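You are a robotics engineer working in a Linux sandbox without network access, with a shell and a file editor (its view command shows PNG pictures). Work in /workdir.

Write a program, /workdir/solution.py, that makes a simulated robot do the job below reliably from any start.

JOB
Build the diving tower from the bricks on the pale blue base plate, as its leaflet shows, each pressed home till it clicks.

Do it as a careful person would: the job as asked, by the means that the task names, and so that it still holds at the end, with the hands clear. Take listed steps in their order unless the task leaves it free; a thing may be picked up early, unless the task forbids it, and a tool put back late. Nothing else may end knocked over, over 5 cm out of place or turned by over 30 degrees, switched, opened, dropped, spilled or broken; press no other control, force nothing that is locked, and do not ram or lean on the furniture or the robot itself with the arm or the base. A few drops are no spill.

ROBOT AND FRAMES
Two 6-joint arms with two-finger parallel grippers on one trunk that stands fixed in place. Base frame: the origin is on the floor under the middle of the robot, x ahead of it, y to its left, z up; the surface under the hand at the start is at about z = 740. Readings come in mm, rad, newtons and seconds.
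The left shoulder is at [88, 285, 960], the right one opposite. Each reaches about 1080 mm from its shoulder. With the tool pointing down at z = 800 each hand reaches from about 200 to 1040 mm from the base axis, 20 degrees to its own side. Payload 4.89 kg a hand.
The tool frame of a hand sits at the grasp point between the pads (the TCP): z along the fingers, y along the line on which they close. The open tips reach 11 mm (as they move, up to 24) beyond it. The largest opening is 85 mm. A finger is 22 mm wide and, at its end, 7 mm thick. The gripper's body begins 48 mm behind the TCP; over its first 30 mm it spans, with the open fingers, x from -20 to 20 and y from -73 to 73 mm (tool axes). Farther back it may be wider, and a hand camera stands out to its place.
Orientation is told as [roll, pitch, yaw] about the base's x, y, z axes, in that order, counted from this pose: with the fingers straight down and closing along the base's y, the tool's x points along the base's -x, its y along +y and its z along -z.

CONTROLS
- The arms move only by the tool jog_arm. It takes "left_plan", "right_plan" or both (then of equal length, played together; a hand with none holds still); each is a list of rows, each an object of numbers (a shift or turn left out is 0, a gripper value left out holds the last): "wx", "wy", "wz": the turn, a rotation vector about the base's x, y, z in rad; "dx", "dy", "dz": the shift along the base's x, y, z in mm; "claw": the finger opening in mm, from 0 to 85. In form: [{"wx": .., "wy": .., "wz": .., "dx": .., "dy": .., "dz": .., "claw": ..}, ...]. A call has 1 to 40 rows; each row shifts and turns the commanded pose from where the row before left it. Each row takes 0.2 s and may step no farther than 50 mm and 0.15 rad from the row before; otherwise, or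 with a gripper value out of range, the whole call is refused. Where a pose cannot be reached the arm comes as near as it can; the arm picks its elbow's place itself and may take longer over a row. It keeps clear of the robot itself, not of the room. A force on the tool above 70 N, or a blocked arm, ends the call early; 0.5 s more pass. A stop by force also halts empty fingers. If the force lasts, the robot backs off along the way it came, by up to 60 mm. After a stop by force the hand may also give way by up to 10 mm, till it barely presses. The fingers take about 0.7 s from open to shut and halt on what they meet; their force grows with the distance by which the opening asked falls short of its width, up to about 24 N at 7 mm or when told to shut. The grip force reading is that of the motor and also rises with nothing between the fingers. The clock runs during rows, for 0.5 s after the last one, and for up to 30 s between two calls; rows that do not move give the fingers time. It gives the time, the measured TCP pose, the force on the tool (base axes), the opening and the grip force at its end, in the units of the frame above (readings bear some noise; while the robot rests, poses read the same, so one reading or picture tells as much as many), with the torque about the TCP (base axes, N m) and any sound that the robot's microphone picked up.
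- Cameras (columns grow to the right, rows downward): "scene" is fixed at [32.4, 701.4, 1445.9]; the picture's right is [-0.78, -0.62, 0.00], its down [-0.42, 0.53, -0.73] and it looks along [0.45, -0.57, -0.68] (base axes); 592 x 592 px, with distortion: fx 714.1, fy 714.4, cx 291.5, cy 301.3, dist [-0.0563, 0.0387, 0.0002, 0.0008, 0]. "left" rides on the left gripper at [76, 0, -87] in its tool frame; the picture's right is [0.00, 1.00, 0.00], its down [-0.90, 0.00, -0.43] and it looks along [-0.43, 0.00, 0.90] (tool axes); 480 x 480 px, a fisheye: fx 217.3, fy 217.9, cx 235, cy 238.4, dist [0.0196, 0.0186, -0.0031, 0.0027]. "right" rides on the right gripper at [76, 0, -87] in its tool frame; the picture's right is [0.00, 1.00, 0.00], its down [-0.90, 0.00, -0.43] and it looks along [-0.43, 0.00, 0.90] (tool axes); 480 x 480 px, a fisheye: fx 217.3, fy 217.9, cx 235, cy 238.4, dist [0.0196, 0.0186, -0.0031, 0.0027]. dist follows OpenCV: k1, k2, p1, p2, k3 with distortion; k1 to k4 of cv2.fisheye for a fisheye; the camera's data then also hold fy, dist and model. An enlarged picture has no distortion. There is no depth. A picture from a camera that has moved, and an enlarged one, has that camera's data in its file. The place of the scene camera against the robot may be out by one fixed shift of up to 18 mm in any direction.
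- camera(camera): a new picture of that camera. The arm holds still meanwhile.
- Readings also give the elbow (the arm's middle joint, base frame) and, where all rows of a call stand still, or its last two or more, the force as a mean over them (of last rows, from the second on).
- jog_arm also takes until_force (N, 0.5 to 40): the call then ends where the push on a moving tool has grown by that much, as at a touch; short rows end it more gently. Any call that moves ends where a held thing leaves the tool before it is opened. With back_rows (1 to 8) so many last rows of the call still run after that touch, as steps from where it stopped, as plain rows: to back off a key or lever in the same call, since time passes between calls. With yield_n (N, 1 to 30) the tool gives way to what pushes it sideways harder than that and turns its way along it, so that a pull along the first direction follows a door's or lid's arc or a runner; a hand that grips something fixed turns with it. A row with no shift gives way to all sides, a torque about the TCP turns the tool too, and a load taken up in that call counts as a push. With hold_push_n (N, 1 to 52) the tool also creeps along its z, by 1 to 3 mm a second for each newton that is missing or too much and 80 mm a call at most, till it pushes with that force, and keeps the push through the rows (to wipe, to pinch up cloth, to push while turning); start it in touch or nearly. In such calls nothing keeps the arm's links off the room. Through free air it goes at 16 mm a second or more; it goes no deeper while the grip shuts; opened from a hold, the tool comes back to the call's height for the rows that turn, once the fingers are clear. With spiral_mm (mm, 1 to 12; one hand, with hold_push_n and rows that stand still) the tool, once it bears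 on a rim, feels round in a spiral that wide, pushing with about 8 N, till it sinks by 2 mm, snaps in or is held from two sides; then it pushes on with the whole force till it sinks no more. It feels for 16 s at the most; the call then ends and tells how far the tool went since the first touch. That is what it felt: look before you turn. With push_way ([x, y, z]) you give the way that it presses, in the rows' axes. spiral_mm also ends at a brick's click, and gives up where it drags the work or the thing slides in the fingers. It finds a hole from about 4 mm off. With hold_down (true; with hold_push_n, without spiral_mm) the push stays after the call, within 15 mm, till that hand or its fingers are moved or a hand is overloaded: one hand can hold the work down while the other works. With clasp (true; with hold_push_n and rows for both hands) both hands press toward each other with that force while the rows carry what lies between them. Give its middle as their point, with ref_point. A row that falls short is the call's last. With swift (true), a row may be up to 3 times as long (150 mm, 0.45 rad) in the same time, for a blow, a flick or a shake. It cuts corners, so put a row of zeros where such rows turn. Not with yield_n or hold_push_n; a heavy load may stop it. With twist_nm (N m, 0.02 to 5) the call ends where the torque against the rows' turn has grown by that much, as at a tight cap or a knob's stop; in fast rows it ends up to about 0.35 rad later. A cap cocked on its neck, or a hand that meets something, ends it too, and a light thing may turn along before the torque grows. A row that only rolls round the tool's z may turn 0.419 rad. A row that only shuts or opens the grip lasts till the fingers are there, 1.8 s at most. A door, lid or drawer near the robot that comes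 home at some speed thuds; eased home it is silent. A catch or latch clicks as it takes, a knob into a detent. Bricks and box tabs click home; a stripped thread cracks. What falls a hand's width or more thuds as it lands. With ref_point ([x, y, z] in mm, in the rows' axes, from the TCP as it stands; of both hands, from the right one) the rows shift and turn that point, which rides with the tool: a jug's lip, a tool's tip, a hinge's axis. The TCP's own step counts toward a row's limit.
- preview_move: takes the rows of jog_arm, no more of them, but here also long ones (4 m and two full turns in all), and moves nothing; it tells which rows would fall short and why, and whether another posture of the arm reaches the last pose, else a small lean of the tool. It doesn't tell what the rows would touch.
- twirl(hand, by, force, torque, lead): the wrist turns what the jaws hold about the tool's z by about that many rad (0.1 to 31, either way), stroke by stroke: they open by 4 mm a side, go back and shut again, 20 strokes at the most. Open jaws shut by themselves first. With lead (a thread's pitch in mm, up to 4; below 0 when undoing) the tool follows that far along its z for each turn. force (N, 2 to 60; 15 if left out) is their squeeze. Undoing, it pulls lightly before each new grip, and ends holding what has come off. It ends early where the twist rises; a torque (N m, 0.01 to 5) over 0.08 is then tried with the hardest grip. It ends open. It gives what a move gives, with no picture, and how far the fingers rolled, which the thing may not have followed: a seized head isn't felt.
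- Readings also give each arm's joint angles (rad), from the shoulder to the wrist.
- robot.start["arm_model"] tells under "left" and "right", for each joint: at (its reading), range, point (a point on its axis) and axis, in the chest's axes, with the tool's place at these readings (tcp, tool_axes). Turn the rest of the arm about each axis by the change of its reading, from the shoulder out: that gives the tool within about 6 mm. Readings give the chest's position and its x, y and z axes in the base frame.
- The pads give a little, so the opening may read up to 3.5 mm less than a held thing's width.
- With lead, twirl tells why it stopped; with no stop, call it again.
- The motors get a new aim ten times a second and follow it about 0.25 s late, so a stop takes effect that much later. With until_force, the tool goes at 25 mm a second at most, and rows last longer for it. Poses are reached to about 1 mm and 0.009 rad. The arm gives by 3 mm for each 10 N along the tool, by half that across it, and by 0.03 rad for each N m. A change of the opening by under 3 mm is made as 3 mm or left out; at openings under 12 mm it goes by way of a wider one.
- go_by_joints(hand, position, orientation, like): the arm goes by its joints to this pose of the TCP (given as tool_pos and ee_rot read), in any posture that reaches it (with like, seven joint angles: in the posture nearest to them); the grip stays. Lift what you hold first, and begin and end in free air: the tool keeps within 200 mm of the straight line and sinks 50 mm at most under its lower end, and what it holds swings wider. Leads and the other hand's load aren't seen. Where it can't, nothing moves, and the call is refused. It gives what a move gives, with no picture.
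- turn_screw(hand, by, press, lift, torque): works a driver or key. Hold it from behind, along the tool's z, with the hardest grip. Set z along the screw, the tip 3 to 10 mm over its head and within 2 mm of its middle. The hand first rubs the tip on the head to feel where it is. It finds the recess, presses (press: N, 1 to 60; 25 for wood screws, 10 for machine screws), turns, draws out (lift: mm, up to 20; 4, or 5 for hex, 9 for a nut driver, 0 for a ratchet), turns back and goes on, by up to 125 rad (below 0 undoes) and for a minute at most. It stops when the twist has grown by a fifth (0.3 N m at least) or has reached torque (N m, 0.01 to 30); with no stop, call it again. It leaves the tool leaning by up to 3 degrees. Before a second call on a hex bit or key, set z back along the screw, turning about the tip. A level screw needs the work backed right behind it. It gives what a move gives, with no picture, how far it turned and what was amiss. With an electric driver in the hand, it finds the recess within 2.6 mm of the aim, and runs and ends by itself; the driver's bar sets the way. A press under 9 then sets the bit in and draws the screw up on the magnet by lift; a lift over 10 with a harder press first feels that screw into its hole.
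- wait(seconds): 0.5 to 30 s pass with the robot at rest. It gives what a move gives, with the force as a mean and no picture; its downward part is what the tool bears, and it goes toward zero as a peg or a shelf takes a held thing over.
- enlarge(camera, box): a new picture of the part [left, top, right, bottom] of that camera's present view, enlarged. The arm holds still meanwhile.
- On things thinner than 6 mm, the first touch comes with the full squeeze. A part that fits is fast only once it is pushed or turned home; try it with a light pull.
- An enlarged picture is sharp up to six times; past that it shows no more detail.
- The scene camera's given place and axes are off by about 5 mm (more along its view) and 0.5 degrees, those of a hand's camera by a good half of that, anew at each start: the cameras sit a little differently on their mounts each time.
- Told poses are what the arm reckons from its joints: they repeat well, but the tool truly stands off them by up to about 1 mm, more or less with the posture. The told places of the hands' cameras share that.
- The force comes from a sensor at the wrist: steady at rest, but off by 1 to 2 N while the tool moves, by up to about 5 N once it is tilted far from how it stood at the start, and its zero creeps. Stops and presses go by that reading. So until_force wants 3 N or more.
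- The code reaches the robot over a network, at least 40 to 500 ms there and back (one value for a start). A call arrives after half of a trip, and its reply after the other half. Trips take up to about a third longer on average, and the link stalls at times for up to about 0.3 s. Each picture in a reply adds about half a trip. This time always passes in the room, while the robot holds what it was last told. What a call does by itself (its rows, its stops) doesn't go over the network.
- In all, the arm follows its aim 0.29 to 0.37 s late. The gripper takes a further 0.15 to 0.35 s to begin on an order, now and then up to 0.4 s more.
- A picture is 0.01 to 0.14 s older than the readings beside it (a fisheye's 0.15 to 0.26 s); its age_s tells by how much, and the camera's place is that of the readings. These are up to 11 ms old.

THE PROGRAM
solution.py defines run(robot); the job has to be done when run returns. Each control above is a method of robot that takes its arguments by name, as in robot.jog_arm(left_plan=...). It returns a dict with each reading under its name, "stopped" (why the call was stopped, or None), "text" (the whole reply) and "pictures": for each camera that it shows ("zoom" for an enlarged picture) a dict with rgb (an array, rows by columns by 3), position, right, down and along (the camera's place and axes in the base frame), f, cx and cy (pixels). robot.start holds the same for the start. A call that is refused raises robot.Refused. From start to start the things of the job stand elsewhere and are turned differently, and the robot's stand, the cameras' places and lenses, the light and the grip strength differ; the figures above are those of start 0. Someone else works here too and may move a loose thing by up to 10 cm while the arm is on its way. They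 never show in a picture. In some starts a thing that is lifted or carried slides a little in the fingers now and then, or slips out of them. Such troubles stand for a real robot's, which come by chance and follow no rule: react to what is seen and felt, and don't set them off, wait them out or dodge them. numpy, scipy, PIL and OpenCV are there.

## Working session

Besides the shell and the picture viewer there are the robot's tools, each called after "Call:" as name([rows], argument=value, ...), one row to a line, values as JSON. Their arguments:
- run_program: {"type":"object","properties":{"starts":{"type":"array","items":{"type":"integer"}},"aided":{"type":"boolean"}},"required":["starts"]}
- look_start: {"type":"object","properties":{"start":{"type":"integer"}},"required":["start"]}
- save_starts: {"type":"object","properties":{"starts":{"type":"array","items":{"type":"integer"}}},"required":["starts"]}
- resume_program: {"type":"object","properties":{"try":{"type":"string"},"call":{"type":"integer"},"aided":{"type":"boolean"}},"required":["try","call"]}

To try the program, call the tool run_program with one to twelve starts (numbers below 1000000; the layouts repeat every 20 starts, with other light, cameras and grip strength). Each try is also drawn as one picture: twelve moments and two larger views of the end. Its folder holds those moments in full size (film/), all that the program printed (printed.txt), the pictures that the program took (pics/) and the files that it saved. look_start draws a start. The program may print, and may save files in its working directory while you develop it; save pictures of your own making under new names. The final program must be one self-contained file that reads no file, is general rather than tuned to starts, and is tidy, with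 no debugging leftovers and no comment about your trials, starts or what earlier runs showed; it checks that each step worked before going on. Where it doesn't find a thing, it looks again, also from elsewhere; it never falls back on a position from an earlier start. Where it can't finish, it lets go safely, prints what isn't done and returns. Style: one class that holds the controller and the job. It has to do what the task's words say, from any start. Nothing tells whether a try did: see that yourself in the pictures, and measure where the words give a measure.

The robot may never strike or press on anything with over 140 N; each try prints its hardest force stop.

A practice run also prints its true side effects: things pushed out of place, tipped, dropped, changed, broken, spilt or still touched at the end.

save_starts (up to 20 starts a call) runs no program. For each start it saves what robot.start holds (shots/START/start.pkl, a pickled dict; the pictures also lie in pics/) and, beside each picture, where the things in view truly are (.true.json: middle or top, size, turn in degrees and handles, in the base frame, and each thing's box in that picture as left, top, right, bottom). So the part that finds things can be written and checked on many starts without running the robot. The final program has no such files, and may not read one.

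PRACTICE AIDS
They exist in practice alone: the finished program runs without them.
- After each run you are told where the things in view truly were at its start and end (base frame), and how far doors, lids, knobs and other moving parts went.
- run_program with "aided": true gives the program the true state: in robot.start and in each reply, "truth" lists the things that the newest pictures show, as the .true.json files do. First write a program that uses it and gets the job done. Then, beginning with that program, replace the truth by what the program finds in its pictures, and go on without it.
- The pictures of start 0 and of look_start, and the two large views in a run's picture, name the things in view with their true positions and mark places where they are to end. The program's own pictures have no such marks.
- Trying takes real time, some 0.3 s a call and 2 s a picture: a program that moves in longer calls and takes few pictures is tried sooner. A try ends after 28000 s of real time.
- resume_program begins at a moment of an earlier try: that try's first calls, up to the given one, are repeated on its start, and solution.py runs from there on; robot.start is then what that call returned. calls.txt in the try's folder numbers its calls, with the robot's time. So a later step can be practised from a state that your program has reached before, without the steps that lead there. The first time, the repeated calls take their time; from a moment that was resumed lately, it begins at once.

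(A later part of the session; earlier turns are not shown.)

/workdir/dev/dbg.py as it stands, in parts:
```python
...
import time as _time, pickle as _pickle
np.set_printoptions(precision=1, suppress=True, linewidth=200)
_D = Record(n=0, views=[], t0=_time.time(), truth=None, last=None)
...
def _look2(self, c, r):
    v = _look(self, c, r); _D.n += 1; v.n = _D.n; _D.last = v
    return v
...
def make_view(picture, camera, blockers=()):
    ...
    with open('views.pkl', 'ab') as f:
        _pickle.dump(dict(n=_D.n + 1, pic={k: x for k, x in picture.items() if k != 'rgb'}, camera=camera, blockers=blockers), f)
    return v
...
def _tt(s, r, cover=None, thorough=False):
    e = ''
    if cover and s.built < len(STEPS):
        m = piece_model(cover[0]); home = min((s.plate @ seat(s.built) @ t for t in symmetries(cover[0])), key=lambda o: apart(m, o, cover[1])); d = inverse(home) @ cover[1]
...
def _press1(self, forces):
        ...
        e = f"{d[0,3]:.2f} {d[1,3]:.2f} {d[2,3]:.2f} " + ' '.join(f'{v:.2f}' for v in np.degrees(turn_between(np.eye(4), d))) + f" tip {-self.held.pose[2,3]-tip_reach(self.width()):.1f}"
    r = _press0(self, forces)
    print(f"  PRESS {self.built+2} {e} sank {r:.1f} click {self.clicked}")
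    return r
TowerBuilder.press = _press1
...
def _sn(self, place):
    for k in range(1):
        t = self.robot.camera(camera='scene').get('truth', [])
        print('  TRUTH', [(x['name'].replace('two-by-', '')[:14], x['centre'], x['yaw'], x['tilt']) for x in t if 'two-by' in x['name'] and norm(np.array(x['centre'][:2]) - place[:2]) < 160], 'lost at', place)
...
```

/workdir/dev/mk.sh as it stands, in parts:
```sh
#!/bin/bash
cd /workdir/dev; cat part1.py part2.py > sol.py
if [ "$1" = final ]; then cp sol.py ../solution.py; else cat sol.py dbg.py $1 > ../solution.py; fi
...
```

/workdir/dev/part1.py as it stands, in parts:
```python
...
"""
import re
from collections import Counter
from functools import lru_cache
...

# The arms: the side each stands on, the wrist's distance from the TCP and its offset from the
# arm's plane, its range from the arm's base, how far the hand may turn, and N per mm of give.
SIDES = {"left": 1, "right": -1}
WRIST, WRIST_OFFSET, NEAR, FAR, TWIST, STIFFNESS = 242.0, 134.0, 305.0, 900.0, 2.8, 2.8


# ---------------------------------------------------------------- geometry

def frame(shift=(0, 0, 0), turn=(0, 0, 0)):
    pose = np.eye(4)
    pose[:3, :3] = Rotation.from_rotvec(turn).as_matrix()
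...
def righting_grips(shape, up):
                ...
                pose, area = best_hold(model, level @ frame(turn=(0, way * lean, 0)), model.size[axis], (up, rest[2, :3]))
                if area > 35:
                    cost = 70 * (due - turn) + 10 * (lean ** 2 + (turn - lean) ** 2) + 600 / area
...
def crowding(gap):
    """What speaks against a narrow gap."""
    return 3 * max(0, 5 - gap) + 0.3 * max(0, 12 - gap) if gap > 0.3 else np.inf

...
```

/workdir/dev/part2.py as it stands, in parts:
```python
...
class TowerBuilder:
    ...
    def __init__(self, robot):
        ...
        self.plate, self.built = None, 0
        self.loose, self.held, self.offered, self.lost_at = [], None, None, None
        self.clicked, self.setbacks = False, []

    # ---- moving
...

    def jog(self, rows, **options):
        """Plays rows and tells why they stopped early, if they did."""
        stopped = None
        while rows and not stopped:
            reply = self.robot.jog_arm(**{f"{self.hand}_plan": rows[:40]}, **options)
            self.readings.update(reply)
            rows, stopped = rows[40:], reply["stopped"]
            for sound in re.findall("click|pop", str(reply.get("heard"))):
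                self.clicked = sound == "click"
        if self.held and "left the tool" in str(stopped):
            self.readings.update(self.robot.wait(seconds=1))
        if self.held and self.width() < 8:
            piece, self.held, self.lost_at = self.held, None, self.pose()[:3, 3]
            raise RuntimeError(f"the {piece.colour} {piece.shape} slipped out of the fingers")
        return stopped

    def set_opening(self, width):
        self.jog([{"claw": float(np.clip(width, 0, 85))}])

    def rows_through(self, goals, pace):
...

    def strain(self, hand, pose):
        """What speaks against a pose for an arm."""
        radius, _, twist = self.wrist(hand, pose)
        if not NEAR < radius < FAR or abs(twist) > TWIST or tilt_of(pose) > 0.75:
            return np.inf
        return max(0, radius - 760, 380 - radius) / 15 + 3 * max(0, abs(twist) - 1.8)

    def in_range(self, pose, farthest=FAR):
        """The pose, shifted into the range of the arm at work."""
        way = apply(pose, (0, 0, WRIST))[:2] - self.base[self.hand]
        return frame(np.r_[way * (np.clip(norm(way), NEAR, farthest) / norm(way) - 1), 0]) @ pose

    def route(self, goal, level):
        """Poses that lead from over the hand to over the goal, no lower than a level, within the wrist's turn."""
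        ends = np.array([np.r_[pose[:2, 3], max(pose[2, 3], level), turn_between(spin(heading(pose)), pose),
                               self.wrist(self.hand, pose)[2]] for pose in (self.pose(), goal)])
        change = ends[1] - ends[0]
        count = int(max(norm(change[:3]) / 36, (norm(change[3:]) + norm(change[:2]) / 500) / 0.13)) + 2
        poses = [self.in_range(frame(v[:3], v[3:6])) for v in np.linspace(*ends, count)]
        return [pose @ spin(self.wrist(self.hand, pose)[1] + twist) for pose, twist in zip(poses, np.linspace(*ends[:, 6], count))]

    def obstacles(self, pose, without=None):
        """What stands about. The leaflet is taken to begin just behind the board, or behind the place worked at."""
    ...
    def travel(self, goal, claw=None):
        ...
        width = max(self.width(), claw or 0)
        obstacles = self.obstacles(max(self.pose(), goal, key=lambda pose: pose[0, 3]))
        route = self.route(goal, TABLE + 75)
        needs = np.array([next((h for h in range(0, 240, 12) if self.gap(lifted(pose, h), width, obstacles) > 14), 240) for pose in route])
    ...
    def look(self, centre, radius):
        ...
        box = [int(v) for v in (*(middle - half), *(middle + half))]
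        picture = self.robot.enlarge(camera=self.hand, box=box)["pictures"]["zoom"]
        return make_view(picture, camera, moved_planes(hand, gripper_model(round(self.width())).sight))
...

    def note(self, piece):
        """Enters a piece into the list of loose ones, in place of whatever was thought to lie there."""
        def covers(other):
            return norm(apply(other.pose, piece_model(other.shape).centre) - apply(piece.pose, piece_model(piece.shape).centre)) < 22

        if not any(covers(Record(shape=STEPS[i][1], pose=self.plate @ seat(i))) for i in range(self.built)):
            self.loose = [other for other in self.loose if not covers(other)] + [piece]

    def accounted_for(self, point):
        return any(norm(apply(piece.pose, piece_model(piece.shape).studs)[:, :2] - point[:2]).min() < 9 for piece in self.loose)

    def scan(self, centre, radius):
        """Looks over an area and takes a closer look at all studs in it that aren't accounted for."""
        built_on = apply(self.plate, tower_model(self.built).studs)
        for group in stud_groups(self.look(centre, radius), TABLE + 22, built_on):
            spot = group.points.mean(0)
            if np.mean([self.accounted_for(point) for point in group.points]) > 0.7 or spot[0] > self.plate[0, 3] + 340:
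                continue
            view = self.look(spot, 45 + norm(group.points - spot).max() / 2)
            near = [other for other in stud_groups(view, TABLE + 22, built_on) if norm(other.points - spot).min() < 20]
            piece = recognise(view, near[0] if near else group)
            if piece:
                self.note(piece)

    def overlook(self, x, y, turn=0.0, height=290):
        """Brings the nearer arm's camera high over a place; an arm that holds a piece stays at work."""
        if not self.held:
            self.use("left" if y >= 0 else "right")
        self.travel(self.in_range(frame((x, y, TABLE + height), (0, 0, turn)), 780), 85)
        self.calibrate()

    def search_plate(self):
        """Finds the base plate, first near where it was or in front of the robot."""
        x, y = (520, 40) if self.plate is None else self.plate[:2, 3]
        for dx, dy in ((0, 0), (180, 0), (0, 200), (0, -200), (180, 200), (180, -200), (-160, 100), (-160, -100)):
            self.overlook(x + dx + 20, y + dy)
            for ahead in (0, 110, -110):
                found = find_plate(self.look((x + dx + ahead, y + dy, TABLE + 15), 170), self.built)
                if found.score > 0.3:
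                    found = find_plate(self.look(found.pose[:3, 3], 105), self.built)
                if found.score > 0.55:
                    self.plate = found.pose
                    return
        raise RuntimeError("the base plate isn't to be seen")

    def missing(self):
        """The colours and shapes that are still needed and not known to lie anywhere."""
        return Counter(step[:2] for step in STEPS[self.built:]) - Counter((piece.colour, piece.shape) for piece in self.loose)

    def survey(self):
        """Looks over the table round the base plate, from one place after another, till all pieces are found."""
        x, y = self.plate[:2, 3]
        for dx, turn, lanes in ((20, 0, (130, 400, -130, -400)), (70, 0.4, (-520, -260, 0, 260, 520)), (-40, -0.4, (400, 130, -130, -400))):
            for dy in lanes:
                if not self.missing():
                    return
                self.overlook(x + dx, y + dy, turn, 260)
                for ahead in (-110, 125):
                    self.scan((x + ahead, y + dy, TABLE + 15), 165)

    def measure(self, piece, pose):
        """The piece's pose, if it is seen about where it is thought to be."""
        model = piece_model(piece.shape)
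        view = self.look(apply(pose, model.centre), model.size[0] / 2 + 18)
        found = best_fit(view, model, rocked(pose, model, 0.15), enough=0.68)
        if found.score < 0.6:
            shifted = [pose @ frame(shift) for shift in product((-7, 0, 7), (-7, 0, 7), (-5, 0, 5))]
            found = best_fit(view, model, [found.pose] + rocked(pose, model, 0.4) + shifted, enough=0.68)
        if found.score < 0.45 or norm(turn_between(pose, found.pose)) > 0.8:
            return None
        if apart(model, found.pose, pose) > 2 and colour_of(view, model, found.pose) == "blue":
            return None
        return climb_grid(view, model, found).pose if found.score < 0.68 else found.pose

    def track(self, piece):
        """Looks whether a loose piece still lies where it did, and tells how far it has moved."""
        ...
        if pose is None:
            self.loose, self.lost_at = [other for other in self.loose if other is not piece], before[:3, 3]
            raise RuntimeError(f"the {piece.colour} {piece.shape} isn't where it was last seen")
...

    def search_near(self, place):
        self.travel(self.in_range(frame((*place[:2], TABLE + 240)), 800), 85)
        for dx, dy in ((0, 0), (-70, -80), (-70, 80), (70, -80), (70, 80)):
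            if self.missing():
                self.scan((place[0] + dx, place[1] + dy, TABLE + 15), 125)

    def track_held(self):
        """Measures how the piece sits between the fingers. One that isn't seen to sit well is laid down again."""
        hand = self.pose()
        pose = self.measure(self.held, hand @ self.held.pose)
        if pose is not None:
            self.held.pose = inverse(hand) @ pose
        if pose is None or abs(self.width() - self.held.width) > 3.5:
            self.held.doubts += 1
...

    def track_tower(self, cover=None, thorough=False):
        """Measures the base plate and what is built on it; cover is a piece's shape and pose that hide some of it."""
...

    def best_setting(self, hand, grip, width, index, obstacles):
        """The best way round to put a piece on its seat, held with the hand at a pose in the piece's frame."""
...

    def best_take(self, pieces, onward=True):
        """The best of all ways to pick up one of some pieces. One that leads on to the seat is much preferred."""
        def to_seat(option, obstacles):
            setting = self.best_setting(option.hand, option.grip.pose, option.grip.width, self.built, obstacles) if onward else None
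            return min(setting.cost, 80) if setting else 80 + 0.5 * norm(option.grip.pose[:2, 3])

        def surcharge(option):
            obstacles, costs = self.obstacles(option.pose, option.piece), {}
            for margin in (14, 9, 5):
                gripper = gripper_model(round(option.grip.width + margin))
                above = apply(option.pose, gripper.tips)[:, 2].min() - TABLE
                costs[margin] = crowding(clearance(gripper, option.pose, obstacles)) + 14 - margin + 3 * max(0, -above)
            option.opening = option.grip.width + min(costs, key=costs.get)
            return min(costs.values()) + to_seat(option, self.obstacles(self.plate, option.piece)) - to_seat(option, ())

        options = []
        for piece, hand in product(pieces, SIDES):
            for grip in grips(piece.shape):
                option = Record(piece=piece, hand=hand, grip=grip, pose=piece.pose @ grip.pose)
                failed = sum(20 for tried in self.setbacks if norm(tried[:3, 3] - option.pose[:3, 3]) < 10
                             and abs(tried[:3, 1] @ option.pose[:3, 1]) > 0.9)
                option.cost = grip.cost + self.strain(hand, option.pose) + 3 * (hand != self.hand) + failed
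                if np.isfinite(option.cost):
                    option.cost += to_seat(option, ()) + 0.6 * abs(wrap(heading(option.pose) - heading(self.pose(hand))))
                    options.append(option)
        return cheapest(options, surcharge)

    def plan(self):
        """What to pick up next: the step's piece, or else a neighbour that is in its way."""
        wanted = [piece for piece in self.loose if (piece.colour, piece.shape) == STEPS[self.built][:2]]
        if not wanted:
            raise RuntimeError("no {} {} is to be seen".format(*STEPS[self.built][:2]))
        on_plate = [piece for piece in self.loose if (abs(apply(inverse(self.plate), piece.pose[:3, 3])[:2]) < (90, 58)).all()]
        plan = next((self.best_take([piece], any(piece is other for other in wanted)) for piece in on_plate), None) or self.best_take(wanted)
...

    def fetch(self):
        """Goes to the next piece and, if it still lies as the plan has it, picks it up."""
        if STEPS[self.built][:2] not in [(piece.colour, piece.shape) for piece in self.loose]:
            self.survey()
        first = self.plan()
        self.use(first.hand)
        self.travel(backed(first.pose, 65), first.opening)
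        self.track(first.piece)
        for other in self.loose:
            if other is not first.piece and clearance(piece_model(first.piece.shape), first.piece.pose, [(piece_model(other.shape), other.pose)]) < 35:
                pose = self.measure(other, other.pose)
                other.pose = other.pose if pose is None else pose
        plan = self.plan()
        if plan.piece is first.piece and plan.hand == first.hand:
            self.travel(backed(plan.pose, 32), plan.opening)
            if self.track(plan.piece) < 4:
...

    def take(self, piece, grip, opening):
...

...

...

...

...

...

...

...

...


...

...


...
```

```bash
cd /workdir/dev && sed -i 's/if area > 35:/if area > 18:/' part1.py && python3 - <<'EOF'
p=open('part2.py').read()
def rep(a,b,n=1):
    global p
    assert p.count(a)>=1, a
    p=p.replace(a,b)
def repdef(name,new):
    global p
    import re
    m=re.search(r'    def %s\(self.*?(?=\n    def |\n    # ----|\n\n\ndef run)'%name,p,re.S)
    assert m,name
    p=p[:m.start()]+new.strip('\n')+'\n'+p[m.end():]

rep('''        self.loose, self.held, self.offered, self.lost_at = [], None, None, None
        self.clicked, self.setbacks = False, []
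''','''        self.loose, self.held, self.offered, self.lost = [], None, None, None
        self.clicked, self.setbacks, self.barred, self.vain_surveys = False, [], [], 0

    def call(self, control, **arguments):
        """Works a control, keeps its readings and listens for pieces that click home or pop off."""
        reply = getattr(self.robot, control)(**arguments)
        self.readings.update(reply)
        for sound in re.findall("click|pop", str(reply.get("heard"))):
            self.clicked = sound == "click"
        return reply
''')

repdef('jog','''
    def jog(self, rows, **options):
        """Plays rows and tells why they stopped early, if they did."""
        stopped = None
        while rows and not stopped:
            stopped = self.call("jog_arm", **{f"{self.hand}_plan": rows[:40]}, **options)["stopped"]
            rows = rows[40:]
        if self.held and "left the tool" in str(stopped):
            self.call("wait", seconds=1)
        if self.held and self.width() < 8:
            self.lost = self.give_up_held()
            raise RuntimeError(f"the {self.lost.colour} {self.lost.shape} slipped out of the fingers")
        return stopped

    def give_up_held(self):
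        """The held piece as a loose one, at the place where the hand has it."""
        piece, self.held = Record(colour=self.held.colour, shape=self.held.shape, pose=self.pose() @ self.held.pose), None
        return piece
''')

repdef('strain','''
    def strain(self, hand, pose):
        """What speaks against a pose for an arm. A leaning hand must leave the wrist's joints well over the table."""
        radius, bearing, twist = self.wrist(hand, pose)
        outward = pose[:2, 2] @ (np.cos(bearing), np.sin(bearing))
        lowest = apply(pose, (0, 0, WRIST))[2] + WRIST_LINK * min(0, outward / np.hypot(outward, pose[2, 2]))
        if not NEAR < radius < FAR or abs(twist) > TWIST or lowest < TABLE + 120 or self.is_barred(hand, pose):
            return np.inf
        return max(0, radius - 760, 380 - radius) / 15 + 3 * max(0, abs(twist) - 1.8) + max(0, TABLE + 160 - lowest) / 3

    def is_barred(self, hand, pose):
        return any(hand == arm and norm(other[:3, 3] - pose[:3, 3]) < 10 and norm(turn_between(other, pose)) < 0.12
                   for arm, other in self.barred)

    def reaches(self, hand, pose):
        """Whether an arm gets to a pose without meeting the robot itself. Only the arm at work can be asked."""
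        if hand == self.hand:
            rows = self.rows_through(self.route(pose, TABLE + 160)[1::2] + [lifted(pose, 50), pose], 1000)
            if "last pose" in self.call("preview_move", **{f"{hand}_plan": rows})["text"]:
                self.barred.append((hand, pose))
        return not self.is_barred(hand, pose)
''')

rep('''        obstacles = self.obstacles(max(self.pose(), goal, key=lambda pose: pose[0, 3]))
''','''        obstacles = self.obstacles(max(self.pose(), goal, key=lambda pose: pose[0, 3])) + [(table_model(), frame((500, 0, TABLE)))]
''')
rep('''picture = self.robot.enlarge(camera=self.hand, box=box)["pictures"]["zoom"]''','''picture = self.call("enlarge", camera=self.hand, box=box)["pictures"]["zoom"]''')

repdef('note','''
    def note(self, piece):
        """Enters a piece into the list of loose ones, in place of whatever was thought to lie there."""
        centre = centre_of(piece)
        if distance(apply(inverse(self.plate), [centre]), tower_model(self.built).solids)[0] > 1.5:
            self.loose = [other for other in self.loose if norm(centre_of(other) - centre) > 20] + [piece]
''')
repdef('accounted_for','''
    def accounted_for(self, points):
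        """Which points lie at the studs of known loose pieces."""
        studs = [apply(piece.pose, piece_model(piece.shape).studs)[:, :2] for piece in self.loose]
        return cKDTree(np.vstack(studs + [(0, 0)])).query(points[:, :2])[0] < 9
''')
repdef('scan','''
    def scan(self, centre, radius):
        """Looks over an area and takes a closer look at all studs in it that aren't accounted for."""
        built_on = apply(self.plate, tower_model(self.built).studs)
        for group in stud_groups(self.look(centre, radius), TABLE + 22, built_on):
            spot = group.points.mean(0)
            if self.accounted_for(group.points).mean() > 0.7 or spot[0] > self.plate[0, 3] + 340:
                continue
            view = self.look(spot, 45 + norm(group.points - spot).max() / 2)
            near = [other for other in stud_groups(view, TABLE + 22, built_on) if norm(other.points - spot).min() < 20]
            piece = recognise(view, near[0] if near else group)
            if piece:
                self.note(piece)

    def spots(self, centre, radius):
        """Free places on which a piece may lie: on the table and on top of what is built."""
        steps = np.arange(-radius, radius, 2.5)
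        ground = np.array(list(product(centre[0] + steps, centre[1] + steps, (self.plate[2, 3] - 3,))))
        studs = apply(self.plate, tower_model(self.built).studs)
        spots = [ground[distance(apply(inverse(self.plate), ground + (0, 0, 6)), tower_model(0).body) > 0]]
        for level in np.unique(tower_model(self.built).studs[:, 2]):
            tops = studs[tower_model(self.built).studs[:, 2] == level]
            near = cKDTree(tops[:, :2]).query(ground[:, :2])[0] < 12
            spots.append(ground[near] + (0, 0, level + 3))
        spots = np.vstack(spots)
        return spots[~self.accounted_for(spots)]

    def scan_closely(self, centre, radius):
        """Searches an area for the outlines of the missing pieces, whichever way up they lie."""
        view = self.look(centre, radius)
        for colour, shape in self.missing():
            piece = hunt(view, colour, shape, self.spots(centre, radius))
            if piece.score > 0.35:
                place = centre_of(piece)
                piece = hunt(self.look(place, piece_model(shape).size[0] / 2 + 25), colour, shape, self.spots(place, 15))
            if piece.score > 0.5:
                self.note(piece)
''')
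repdef('search_plate','''
    def search_plate(self):
        """Finds the base plate, first near where it was or in front of the robot."""
        x, y = (520, 40) if self.plate is None else self.plate[:2, 3]
        for dx, dy in ((0, 0), (180, 0), (0, 200), (0, -200), (180, 200), (180, -200), (-160, 100), (-160, -100)):
            self.overlook(x + dx + 20, y + dy)
            for ahead in (0, 110, -110):
                found = find_plate(self.look((x + dx + ahead, y + dy, TABLE + 15), 170), self.built)
                if found.score > 0.25:
                    found = find_plate(self.look(found.pose[:3, 3], 105), self.built)
                if found.score > 0.5:
                    self.plate = found.pose
                    return
        raise RuntimeError("the base plate isn't to be seen")
''')
repdef('survey','''
    def survey(self):
        """Looks over the table round the base plate, from one place after another, till all pieces are found."""
        x, y = self.plate[:2, 3]
        for dx, turn, lanes in ((20, 0, (130, 400, -130, -400)), (70, 0.4, (-520, -260, 0, 260, 520)), (-40, -0.4, (400, 130, -130, -400))):
            for dy in lanes:
                if not self.missing():
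                    return
                self.overlook(x + dx, y + dy, turn, 260)
                for scan, ahead in product((self.scan, self.scan_closely) if turn else (self.scan,), (-110, 125)):
                    if self.missing():
                        scan((x + ahead, y + dy, TABLE + 15), 165)
        self.vain_surveys += bool(self.missing())
''')
repdef('measure','''
    def measure(self, piece, pose):
        """The piece's pose, if it is seen about where it is thought to be."""
        model = piece_model(piece.shape)
        view = self.look(apply(pose, model.centre), model.size[0] / 2 + 18)
        found = best_fit(view, model, rocked(pose, model, 0.15), enough=0.68)
        if found.score < 0.6:
            guesses = [nudged(view, model, lifted(guess, height)) for guess in rocked(pose, model, 0.3) for height in (0, -6, 6)]
            found = best_fit(view, model, [found.pose] + guesses, enough=0.68)
        if found.score < 0.45 or norm(turn_between(pose, found.pose)) > 0.8:
            return None
        if apart(model, found.pose, pose) > 2 and colour_of(view, model, found.pose) == "blue":
            return None
        return climb_grid(view, model, found).pose if found.score < 0.68 else found.pose
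''')
rep('''            self.loose, self.lost_at = [other for other in self.loose if other is not piece], before[:3, 3]''',
'''            self.loose, self.lost = [other for other in self.loose if other is not piece], piece''')
repdef('search_near','''
    def search_near(self, place):
        """Searches round a place, from two sides if need be."""
        for turn in (0.0, -0.9 * SIDES[self.hand]):
            if self.missing():
                self.travel(self.in_range(frame((*place[:2], TABLE + 240), (0, 0, turn)), 800), 85)
            for scan, (dx, dy) in product((self.scan, self.scan_closely), ((0, 0), (-70, -80), (-70, 80), (70, -80), (70, 80))):
                if self.missing():
                    scan((place[0] + dx, place[1] + dy, TABLE + 15), 125)
''')
repdef('track_tower','''
    def track_tower(self, cover, thorough=False):
        """Measures the base plate and what is built on it; cover is a piece's shape and pose that hide some of it."""
        model, blockers = tower_model(self.built), moved_planes(cover[1], piece_model(cover[0]).solids)
        view = self.look(apply(self.plate, seat(self.built)[:3, 3] * (0.6, 0.6, 0.5)), 85)
        options = dict(slack=(10, 10, 4, 0.015, 0.015, 0.2), blockers=blockers)
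        found = fit(view, model, nudged(view, model, self.plate, blockers), **options)
        if found.score < 0.55:
            guesses = [nudged(view, model, lifted(self.plate, height) @ spin(turn), blockers)
                       for height, turn in product((0, -4, 4), (0, -0.04, 0.04, -0.08, 0.08))]
            found = best_fit(view, model, [found.pose] + guesses, enough=0.6, **options)
        if thorough or apart(piece_model("base plate"), found.pose, self.plate) > 3:
            found = climb_grid(view, model, found, **options)
        if found.score < 0.45:
            self.search_plate()
            raise RuntimeError("the base plate wasn't where it was last seen")
        self.plate = found.pose
''')

repdef('best_setting','''
    def best_setting(self, hand, grip, width, index, obstacles, asking=False):
        """The best way round to put a piece on its seat, held with the hand at a pose in the piece's frame."""
        def surcharge(option):
            gap = min(clearance(gripper_model(round(width + 4)), lifted(option.pose, height), obstacles) for height in (0, 20))
            return crowding(gap) if not asking or self.reaches(hand, option.pose) else np.inf

        options = []
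        for turn in symmetries(STEPS[index][1]):
            pose = self.plate @ seat(index) @ turn @ grip
            off_centre = norm(apply(turn @ grip, (0, 0, -tip_reach(width)))[:2] - bearing_point(index)[:2])
            options.append(Record(turn=turn, pose=pose, cost=self.strain(hand, pose) + 0.5 * off_centre))
        return cheapest(options, surcharge if obstacles else lambda option: 0)
''')
repdef('best_take','''
    def best_take(self, pieces, onward=True):
        """The best of all ways to pick up one of some pieces. One that leads on to the seat is much preferred."""
        def to_seat(option, obstacles):
            setting = onward and option.grip.rest is None and self.best_setting(
                option.hand, option.grip.pose, option.grip.width, self.built, obstacles)
            return min(setting.cost, 80) if setting else 80 + 0.5 * norm(option.grip.pose[:2, 3])

        def surcharge(option):
            obstacles, costs = self.obstacles(option.pose, option.piece), {}
            for margin in (14, 9, 5):
                gripper = gripper_model(round(option.grip.width + margin))
                above = apply(option.pose, gripper.tips)[:, 2].min() - TABLE
                costs[margin] = crowding(clearance(gripper, option.pose, obstacles)) + 14 - margin + 3 * max(0, -above)
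            option.opening = option.grip.width + min(costs, key=costs.get)
            return min(costs.values()) + to_seat(option, self.obstacles(self.plate, option.piece)) - to_seat(option, ())

        options = []
        for piece in pieces:
            upright = tilt_of(piece.pose) < UPRIGHT
            for grip, hand in product(grips(piece.shape) if upright else righting_grips(piece.shape, piece.pose[2, :3]), SIDES):
                option = Record(piece=piece, hand=hand, grip=grip, pose=piece.pose @ grip.pose)
                failed = sum(20 for tried in self.setbacks if norm(tried[:3, 3] - option.pose[:3, 3]) < 10
                             and abs(tried[:3, 1] @ option.pose[:3, 1]) > 0.9)
                option.cost = grip.cost + self.strain(hand, option.pose) + 3 * (hand != self.hand) + failed
                if np.isfinite(option.cost):
                    option.cost += to_seat(option, ()) + 0.6 * abs(wrap(heading(option.pose) - heading(self.pose(hand))))
                    options.append(option)
        return cheapest(options, surcharge, lambda option: self.reaches(option.hand, option.pose))
''')
repdef('best_setting','''
    def best_setting(self, hand, grip, width, index, obstacles, check=None):
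        """The best way round to put a piece on its seat, held with the hand at a pose in the piece's frame."""
        options = []
        for turn in symmetries(STEPS[index][1]):
            pose = self.plate @ seat(index) @ turn @ grip
            off_centre = norm(apply(turn @ grip, (0, 0, -tip_reach(width)))[:2] - bearing_point(index)[:2])
            options.append(Record(turn=turn, pose=pose, cost=self.strain(hand, pose) + 0.5 * off_centre))
        gripper = gripper_model(round(width + 4))
        return cheapest(options, lambda option: crowding(min(clearance(gripper, lifted(option.pose, height), obstacles) for height in (0, 20))), check)
''')
rep('''        on_plate = [piece for piece in self.loose if (abs(apply(inverse(self.plate), piece.pose[:3, 3])[:2]) < (90, 58)).all()]''',
'''        on_plate = [piece for piece in self.loose if (abs(apply(inverse(self.plate), centre_of(piece))[:2]) < (90, 58)).all()]''')

repdef('fetch','''
    def fetch(self):
        """Goes to the next piece and, if it still lies as the plan has it, picks it up."""
        if STEPS[self.built][:2] not in [(piece.colour, piece.shape) for piece in self.loose]:
            self.survey()
        first = self.plan()
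        if first.hand != self.hand:
            self.use(first.hand)
            return
        self.use(first.hand)
        self.travel(backed(first.pose, 65), first.opening)
        self.track(first.piece)
        for other in self.loose:
            if other is not first.piece and clearance(piece_model(first.piece.shape), first.piece.pose, [(piece_model(other.shape), other.pose)]) < 35:
                pose = self.measure(other, other.pose)
                other.pose = other.pose if pose is None else pose
        plan = self.plan()
        if plan.piece is first.piece and plan.hand == first.hand:
            self.travel(backed(plan.pose, 32), plan.opening)
            if self.track(plan.piece) < 4:
                self.take(plan.piece, plan.grip, plan.opening)
''')
rep('''        self.held = Record(colour=piece.colour, shape=piece.shape, pose=inverse(self.pose()) @ piece.pose, width=grip.width, doubts=0)
''','''        self.held = Record(colour=piece.colour, shape=piece.shape, pose=inverse(self.pose()) @ piece.pose, grip=grip, doubts=0)
        self.clicked = False
''')
rep("abs(self.width() - self.held.width) > 3.5","abs(self.width() - self.held.grip.width) > 3.5")
rep('''        piece = Record(colour=self.held.colour, shape=self.held.shape, pose=self.pose() @ self.held.pose)
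        self.held = None
        self.set_opening''','''        piece = self.give_up_held()
        self.set_opening''')
repdef('put_aside','''
    def put_aside(self):
        """Lays the held piece on a free spot near the base plate, within easy reach of both arms."""
        options, rest = [], np.eye(4) if self.held.grip.rest is None else self.held.grip.rest
        for dx, dy, turn in product(range(-90, 91, 45), range(-280, 281, 40), np.arange(12) * np.pi / 6):
            place = frame(self.plate[:3, 3] + (dx, dy, 0), (0, 0, turn))
            pose = place @ rest @ inverse(self.held.pose)
            both = sum(min(self.strain(hand, frame(place[:3, 3] + (0, 0, 30))), 40) for hand in SIDES)
            options.append(Record(pose=pose, cost=self.strain(self.hand, pose) + both + max(0, abs(dy) - 130) / 10))
        obstacles = self.obstacles(self.plate) + [(piece_model("base plate"), self.plate)]
        spot = cheapest(options, lambda option: 0.5 * crowding(self.gap(option.pose, self.width() + 14, obstacles) / 3 - 3),
                        lambda option: self.reaches(self.hand, option.pose))
        if spot is None:
            raise RuntimeError("there is no free spot to lay a piece on")
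        self.travel(lifted(spot.pose, 35))
        self.feel(lifted(spot.pose, 4))
        self.feel(lifted(spot.pose, -9), pace=2)
        piece = self.release()
        if tilt_of(piece.pose) < 0.2:
            self.note(piece)
        else:
            self.lost = piece
''')
repdef('press','''
    def press(self, forces):
        """From a touch, pushes straight down, harder and harder till it clicks or the grip slides, and takes the load off."""
        touch = self.pose()[2, 3]
        for force in forces:
            if self.clicked or touch - self.pose()[2, 3] > 6:
                break
            x, y, z = self.readings[f"{self.hand}_wrist_force"]
            row = {"dx": x / STIFFNESS / 6, "dy": y / STIFFNESS / 6, "dz": -float(np.clip((force - z) / STIFFNESS + 1, 1, 9)) / 3}
            if self.jog([row] * 3 + [{"dz": 0.0}]):
                break
        for _ in range(4):
            x, y, z = self.readings[f"{self.hand}_wrist_force"]
            if z > 5:
                self.jog([{"dx": x / STIFFNESS / 6, "dy": y / STIFFNESS / 6, "dz": (z - 2) / STIFFNESS / 2.4}] * 2)
''')
repdef('place','''
    def place(self):
        """Brings the held piece over its seat, presses it on as far as the grip allows, and lets go."""
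        index, obstacles = self.built, self.obstacles(self.plate)
        due = (self.held.colour, self.held.shape) == STEPS[index][:2] and self.held.grip.rest is None and self.held.doubts < 2
        setting = due and self.best_setting(self.hand, inverse(self.held.pose), self.width(), index, obstacles,
                                            lambda option: self.reaches(self.hand, option.pose))
        if not setting:
            self.put_aside()
            return

        def over_seat(height):
            return lifted(self.plate @ seat(index) @ setting.turn @ inverse(self.held.pose), height)

        height = next((h for h in range(25, 130, 10) if self.gap(over_seat(h), self.width(), obstacles) > 12), 130)
        self.travel(over_seat(height))
        self.track_held()
        self.track_tower((self.held.shape, self.pose() @ self.held.pose), thorough=True)
        if norm(over_seat(height)[:3, 3] - self.pose()[:3, 3]) > 10:
            return
        if self.feel(over_seat(height), over_seat(8), pace=10) > 3:
            self.held.doubts += 1
            self.move(lifted(self.pose(), 20), pace=15)
            raise RuntimeError("the hand met something on its way to the seat")
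        self.line_up(over_seat)
        tips = apply(over_seat(0), gripper_model(round(self.width())).tips)
        on_studs = tips[:, 2].min() < self.plate[2, 3] + PLATE + STUD + 0.5
        off_centre = norm(apply(inverse(self.plate @ seat(index)), tips.mean(0))[:2] - bearing_point(index)[:2]) > 12
        self.feel(lifted(self.pose(), -9), pace=2)
        self.press((12,) if on_studs or off_centre else (22, 34))
        self.offered = self.release()
''')
rep('''        best = cheapest(options, lambda option: crowding(clearance(gripper_model(0), option.pose, obstacles)))''',
'''        best = cheapest(options, lambda option: crowding(clearance(gripper_model(0), option.pose, obstacles)),
                        lambda option: self.reaches(option.hand, option.pose))''')
rep("self.press((24, 36, 48, 58))","self.press((22, 34, 46, 56, 58))")
rep('''            self.offered, self.lost_at = None, piece.pose[:3, 3]
''','''            self.offered, self.lost = None, piece
''')
repdef('check_seat','''
    def check_seat(self):
        """Sees whether the piece that was set on sits home; if not, presses it again or takes it for a loose one."""
        piece = self.offered
        aside, proud = self.misfit(piece)
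        for _ in range(2):
            if aside < 2.5 and not (self.clicked and proud < 2):
                self.press_from_above()
                aside, proud = self.misfit(piece)
                if proud > 2.5:
                    break
        self.offered = None
        if aside < 2.5 and proud < 2:
            print("The {} {} {}.".format(piece.colour, piece.shape, "is home" if self.clicked else "sits flush, but no click was heard"))
            self.built += 1
        else:
            self.loose.append(piece)

    def recover(self):
        """Finds a piece that has got away. One that has come to stand on its seat is left there to be pressed home."""
        piece, self.lost = self.lost, None
        self.search_near(centre_of(piece))
        self.survey()
        home = Record(shape=STEPS[self.built][1], pose=self.plate @ seat(self.built))
        for piece in self.loose:
            if (piece.colour, piece.shape) == STEPS[self.built][:2] and norm((centre_of(piece) - centre_of(home))[:2]) < 4:
                self.travel(self.in_range(frame(centre_of(home) + (0, 0, 90), (0, 0, heading(self.pose())))), 60)
                self.loose, self.offered = [other for other in self.loose if other is not piece], piece
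''')
rep('''    # ---- the job


''','''    # ---- the job

''')
rep('''        elif self.lost_at is not None:
            place, self.lost_at = self.lost_at, None
            self.search_near(place)
            self.survey()
''','''        elif self.lost:
            self.recover()
''')
repdef('build','''
    def build(self):
        rounds, built = 0, 0
        while self.built < len(STEPS) and rounds < 50 and self.vain_surveys < 4:
            try:
                self.advance()
            except (RuntimeError, self.robot.Refused) as trouble:
                print(f"Trying anew: {trouble}.")
            rounds, built = (rounds + 1, built) if built == self.built else (0, self.built)
        self.withdraw()
        left = ", ".join("{} {}".format(*step[:2]) for step in STEPS[self.built:])
        print(f"Not done; still to be set on: {left}." if left else "The diving tower is built.")

    def withdraw(self):
        """Lays down what is still held and takes both hands away."""
        for hand in (self.hand, *SIDES):
            try:
                if self.held:
                    self.put_aside()
                self.park(hand)
            except (RuntimeError, self.robot.Refused) as trouble:
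                print(f"On the way back: {trouble}.")
''')
open('part2.py','w').write(p)

q=open('part1.py').read()
q=q.replace('''# The arms: the side each stands on, the wrist's distance from the TCP and its offset from the
# arm's plane, its range from the arm's base, how far the hand may turn, and N per mm of give.
SIDES = {"left": 1, "right": -1}
WRIST, WRIST_OFFSET, NEAR, FAR, TWIST, STIFFNESS = 242.0, 134.0, 305.0, 900.0, 2.8, 2.8
''','''SIDES = {"left": 1, "right": -1}
WRIST = 242.0               # From the TCP to the wrist.
WRIST_LINK = 100.0          # From the wrist to the end of the forearm.
WRIST_OFFSET = 134.0        # From the wrist to the arm's plane.
NEAR, FAR = 305.0, 900.0    # The wrist's range from the arm's base.
TWIST = 2.8                 # How far the hand may turn against the arm.
STIFFNESS = 2.8             # N for each mm that the arm gives along the tool.
''')
import re
m=re.search(r'def cheapest.*?\n\n\n',q,re.S)
q=q[:m.start()]+'''def centre_of(piece):
    return apply(piece.pose, piece_model(piece.shape).centre)


def cheapest(options, surcharge, check=None):
    """The option of the lowest finite cost that passes a check. Surcharge and check are asked only where they matter."""
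    queue = [(option.cost, number, False) for number, option in enumerate(options)]
    heapq.heapify(queue)
    while queue and queue[0][0] < np.inf:
        cost, number, settled = heapq.heappop(queue)
        if not settled:
            heapq.heappush(queue, (cost + surcharge(options[number]), number, True))
        elif check is None or check(options[number]):
            options[number].cost = cost
            return options[number]
    return None


'''+q[m.end():]
q=q.replace('import re\n','import heapq\nimport re\n')
q=q.replace('''    return 3 * max(0, 5 - gap) + 0.3 * max(0, 12 - gap) if gap > 0.3 else np.inf''','''    return 3 * max(0, 5 - gap) + 0.3 * max(0, 12 - gap) if gap > 0.3 else np.inf''')
open('part1.py','w').write(q)

d=open('dbg.py').read()
d=d.replace('''np.set_printoptions''','''_log = open('log.txt', 'w', buffering=1); _print = print
def print(*a, **k):
    _print(*a, file=_log)
    if a and not str(a[0]).startswith(' ') and 'is home' not in str(a[0]): _print(str(a[0])[:90])
np.set_printoptions''')
d=d.replace('''    r = _press0(self, forces)
    print(f"  PRESS {self.built+2} {e} sank {r:.1f} click {self.clicked}")
    return r''','''    z = self.pose()[2, 3]; _press0(self, forces)
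    print(f"  PRESS {self.built+2} {e} sank {z - self.pose()[2, 3]:.1f} click {self.clicked}")''')
d=d.replace("if cover and s.built < len(STEPS):","if cover and s.built < len(STEPS):")
d+='''
_hunt = hunt
def hunt(view, colour, shape, spots):
    t = _time.process_time(); r = _hunt(view, colour, shape, spots)
    print(f" hunt #{_D.n} ({_time.process_time()-t:.1f}s) {colour} {shape} spots {len(spots)} {r.score:.2f}", '' if r.pose is None else f"{centre_of(r)} up {r.pose[2,:3]} h{np.degrees(heading(r.pose)):.0f}")
    return r
_wrap('reaches', lambda s, r, hand, pose: None if r else f"NO {hand} {_p(pose)} {s.readings['text'][:200]}")
'''
open('dbg.py','w').write(d)
EOF
./mk.sh; cat t9.py
```

```text
1410 ../solution.py
from sol import *; from truth import things; import pickle,time,sys
def shp(n):
    for k,v in (('base','base plate'),('slope','slope'),('four','2x4 brick'),('six','2x6 plate'),('three','2x3 plate'),('two-by-two','2x2 brick')):
        if k in n: return v
def tp(t): return frame(t['centre'],(0,0,np.radians(t['yaw'])))@frame((0,0,-t['size'][2]/2))
def builder(s):
    b=TowerBuilder(Record(start=pickle.load(open(f'../shots/{s}/start.pkl','rb')))); T=things(s)
    b.plate=tp([t for t in T if 'base' in t['name']][0])
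    b.loose=[Record(colour=t['name'].split()[0],shape=shp(t['name']),pose=tp(t)) for t in T if 'two-by' in t['name']]
    return b
if __name__=='__main__':
  for s in map(int,sys.argv[1:]):
    b=builder(s); t=time.time(); b.choose_end(); out=[f'{s} end {np.degrees(heading(b.plate)):.0f} {time.time()-t:.1f}s']; tm=0
    for i in range(10):
        b.built=i; t=time.time(); p=b.plan(); tm=max(tm,time.time()-t); b.hand=p.hand
        out.append(f"{p.hand[0]}{p.cost:.0f}"+(f"/L{np.degrees(tilt_of(p.grip.pose)):.0f}" if tilt_of(p.grip.pose)>.01 else '')+('/len' if p.grip.width>33 else '')+(f'/m{p.opening-p.grip.width:.0f}' if p.opening-p.grip.width<13 else '')+('' if (p.piece.colour,p.piece.shape)==STEPS[i][:2] else '/OTHER'))
        b.loose=[q for q in b.loose if q is not p.piece]
    print(*out,f'{tm:.1f}s')
```

```bash
cd /workdir/dev && python3 - <<'EOF'
p=open('part2.py').read()
p=p.replace('''            return
        self.use(first.hand)
        self.travel(backed(first.pose, 65)''','''            return
        self.travel(backed(first.pose, 65)''')
open('part2.py','w').write(p)
d=open('dbg.py').read()
d=d.replace("camera=camera, blockers=blockers), f)","camera=camera, blockers=blockers, truth=_D.b.readings.get('truth'), built=_D.b.built, plate=_D.b.plate, loose=[vars(p) for p in _D.b.loose]), f)")
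d=d.replace("    v = _look(self, c, r);","    _D.b = self; v = _look(self, c, r);")
d=d.replace("""        t = self.robot.camera(camera='scene').get('truth', [])""","""        t = self.robot.camera(camera='scene').get('truth') or []""")
open('dbg.py','w').write(d)
EOF
cat > x_tumble.py <<'EOF'

# ---- practice only: lay pieces on their sides first
def _tumbling_grips(shape, up, axis, way, turn):
    model, options = piece_model(shape), []
    for side in (1, -1):
        closing, level = side * np.eye(3)[axis], np.eye(4)
        ahead = np.cross(closing, up) / norm(np.cross(closing, up))
        level[:3, :3] = np.column_stack([ahead, closing, np.cross(ahead, closing)])
        for lean in np.arange(0, 1.1, 0.13):
            if turn - lean < 1.3:
                rest = inverse(level @ frame(turn=(0, side * way * turn, 0)))
                pose, area = best_hold(model, level @ frame(turn=(0, side * way * lean, 0)), model.size[axis], (up, rest[2, :3]))
                if area > 18:
                    options.append(Record(pose=pose, width=model.size[axis], cost=10 * (lean ** 2 + (turn - lean) ** 2) + 600 / area, rest=laid(model, rest)))
    return options

def _tumble(b, jobs):
    global grips
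    real = grips
    for colour, shape, axis, way, turn in jobs:
        try:
            piece = [p for p in b.loose if (p.colour, p.shape) == (colour, shape) and tilt_of(p.pose) < 0.5 and not hasattr(p, 'done')][0]
            grips = lambda s: _tumbling_grips(s, piece.pose[2, :3], axis, way, turn)
            for _ in range(3):
                plan = b.best_take([piece], False)
                if plan.hand == b.hand: break
                b.use(plan.hand)
            b.travel(backed(plan.pose, 65), plan.opening); b.track(piece)
            plan = b.best_take([piece], False)
            b.travel(backed(plan.pose, 32), plan.opening); b.track(piece)
            b.take(piece, plan.grip, plan.opening)
            b.put_aside()
            grips = real
            lost, b.lost = b.lost, None
            print(' TUMBLED', colour, shape, centre_of(lost), lost.pose[2, :3])
            miss = b.missing
            b.missing = lambda: Counter({(colour, shape): 1}) if not any(norm(centre_of(p) - centre_of(lost)) < 70 and (p.colour, p.shape) == (colour, shape) and tilt_of(p.pose) > .5 for p in b.loose) else Counter()
            b.search_near(centre_of(lost))
            if b.missing(): b.loose.append(lost)
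            b.missing = miss
        except (RuntimeError, AttributeError, IndexError) as e:
            print('tumble failed', colour, shape, repr(e))
            if b.held: b.put_aside()
        grips = real

_H = np.pi / 2
_JOBS = [
  [('white', '2x4 brick', 0, 1, _H), ('red', '2x4 brick', 1, 1, 1.92), ('yellow', '2x6 plate', 1, 1, 1.92), ('red', 'slope', 0, 1, _H), ('green', '2x2 brick', 1, 1, _H)],
  [('white', '2x4 brick', 1, 1, 1.92), ('red', 'slope', 1, 1, _H), ('orange', '2x3 plate', 1, 1, 1.92), ('green', 'slope', 1, -1, 1.92), ('red', '2x4 brick', 0, 1, _H)],
]
def run(robot):
    b = TowerBuilder(robot)
    b.advance()
    _tumble(b, _JOBS[int(b.plate[1, 3] > 60)])
    b.build()
EOF
./mk.sh x_tumble.py
```

```text
1464 ../solution.py
```

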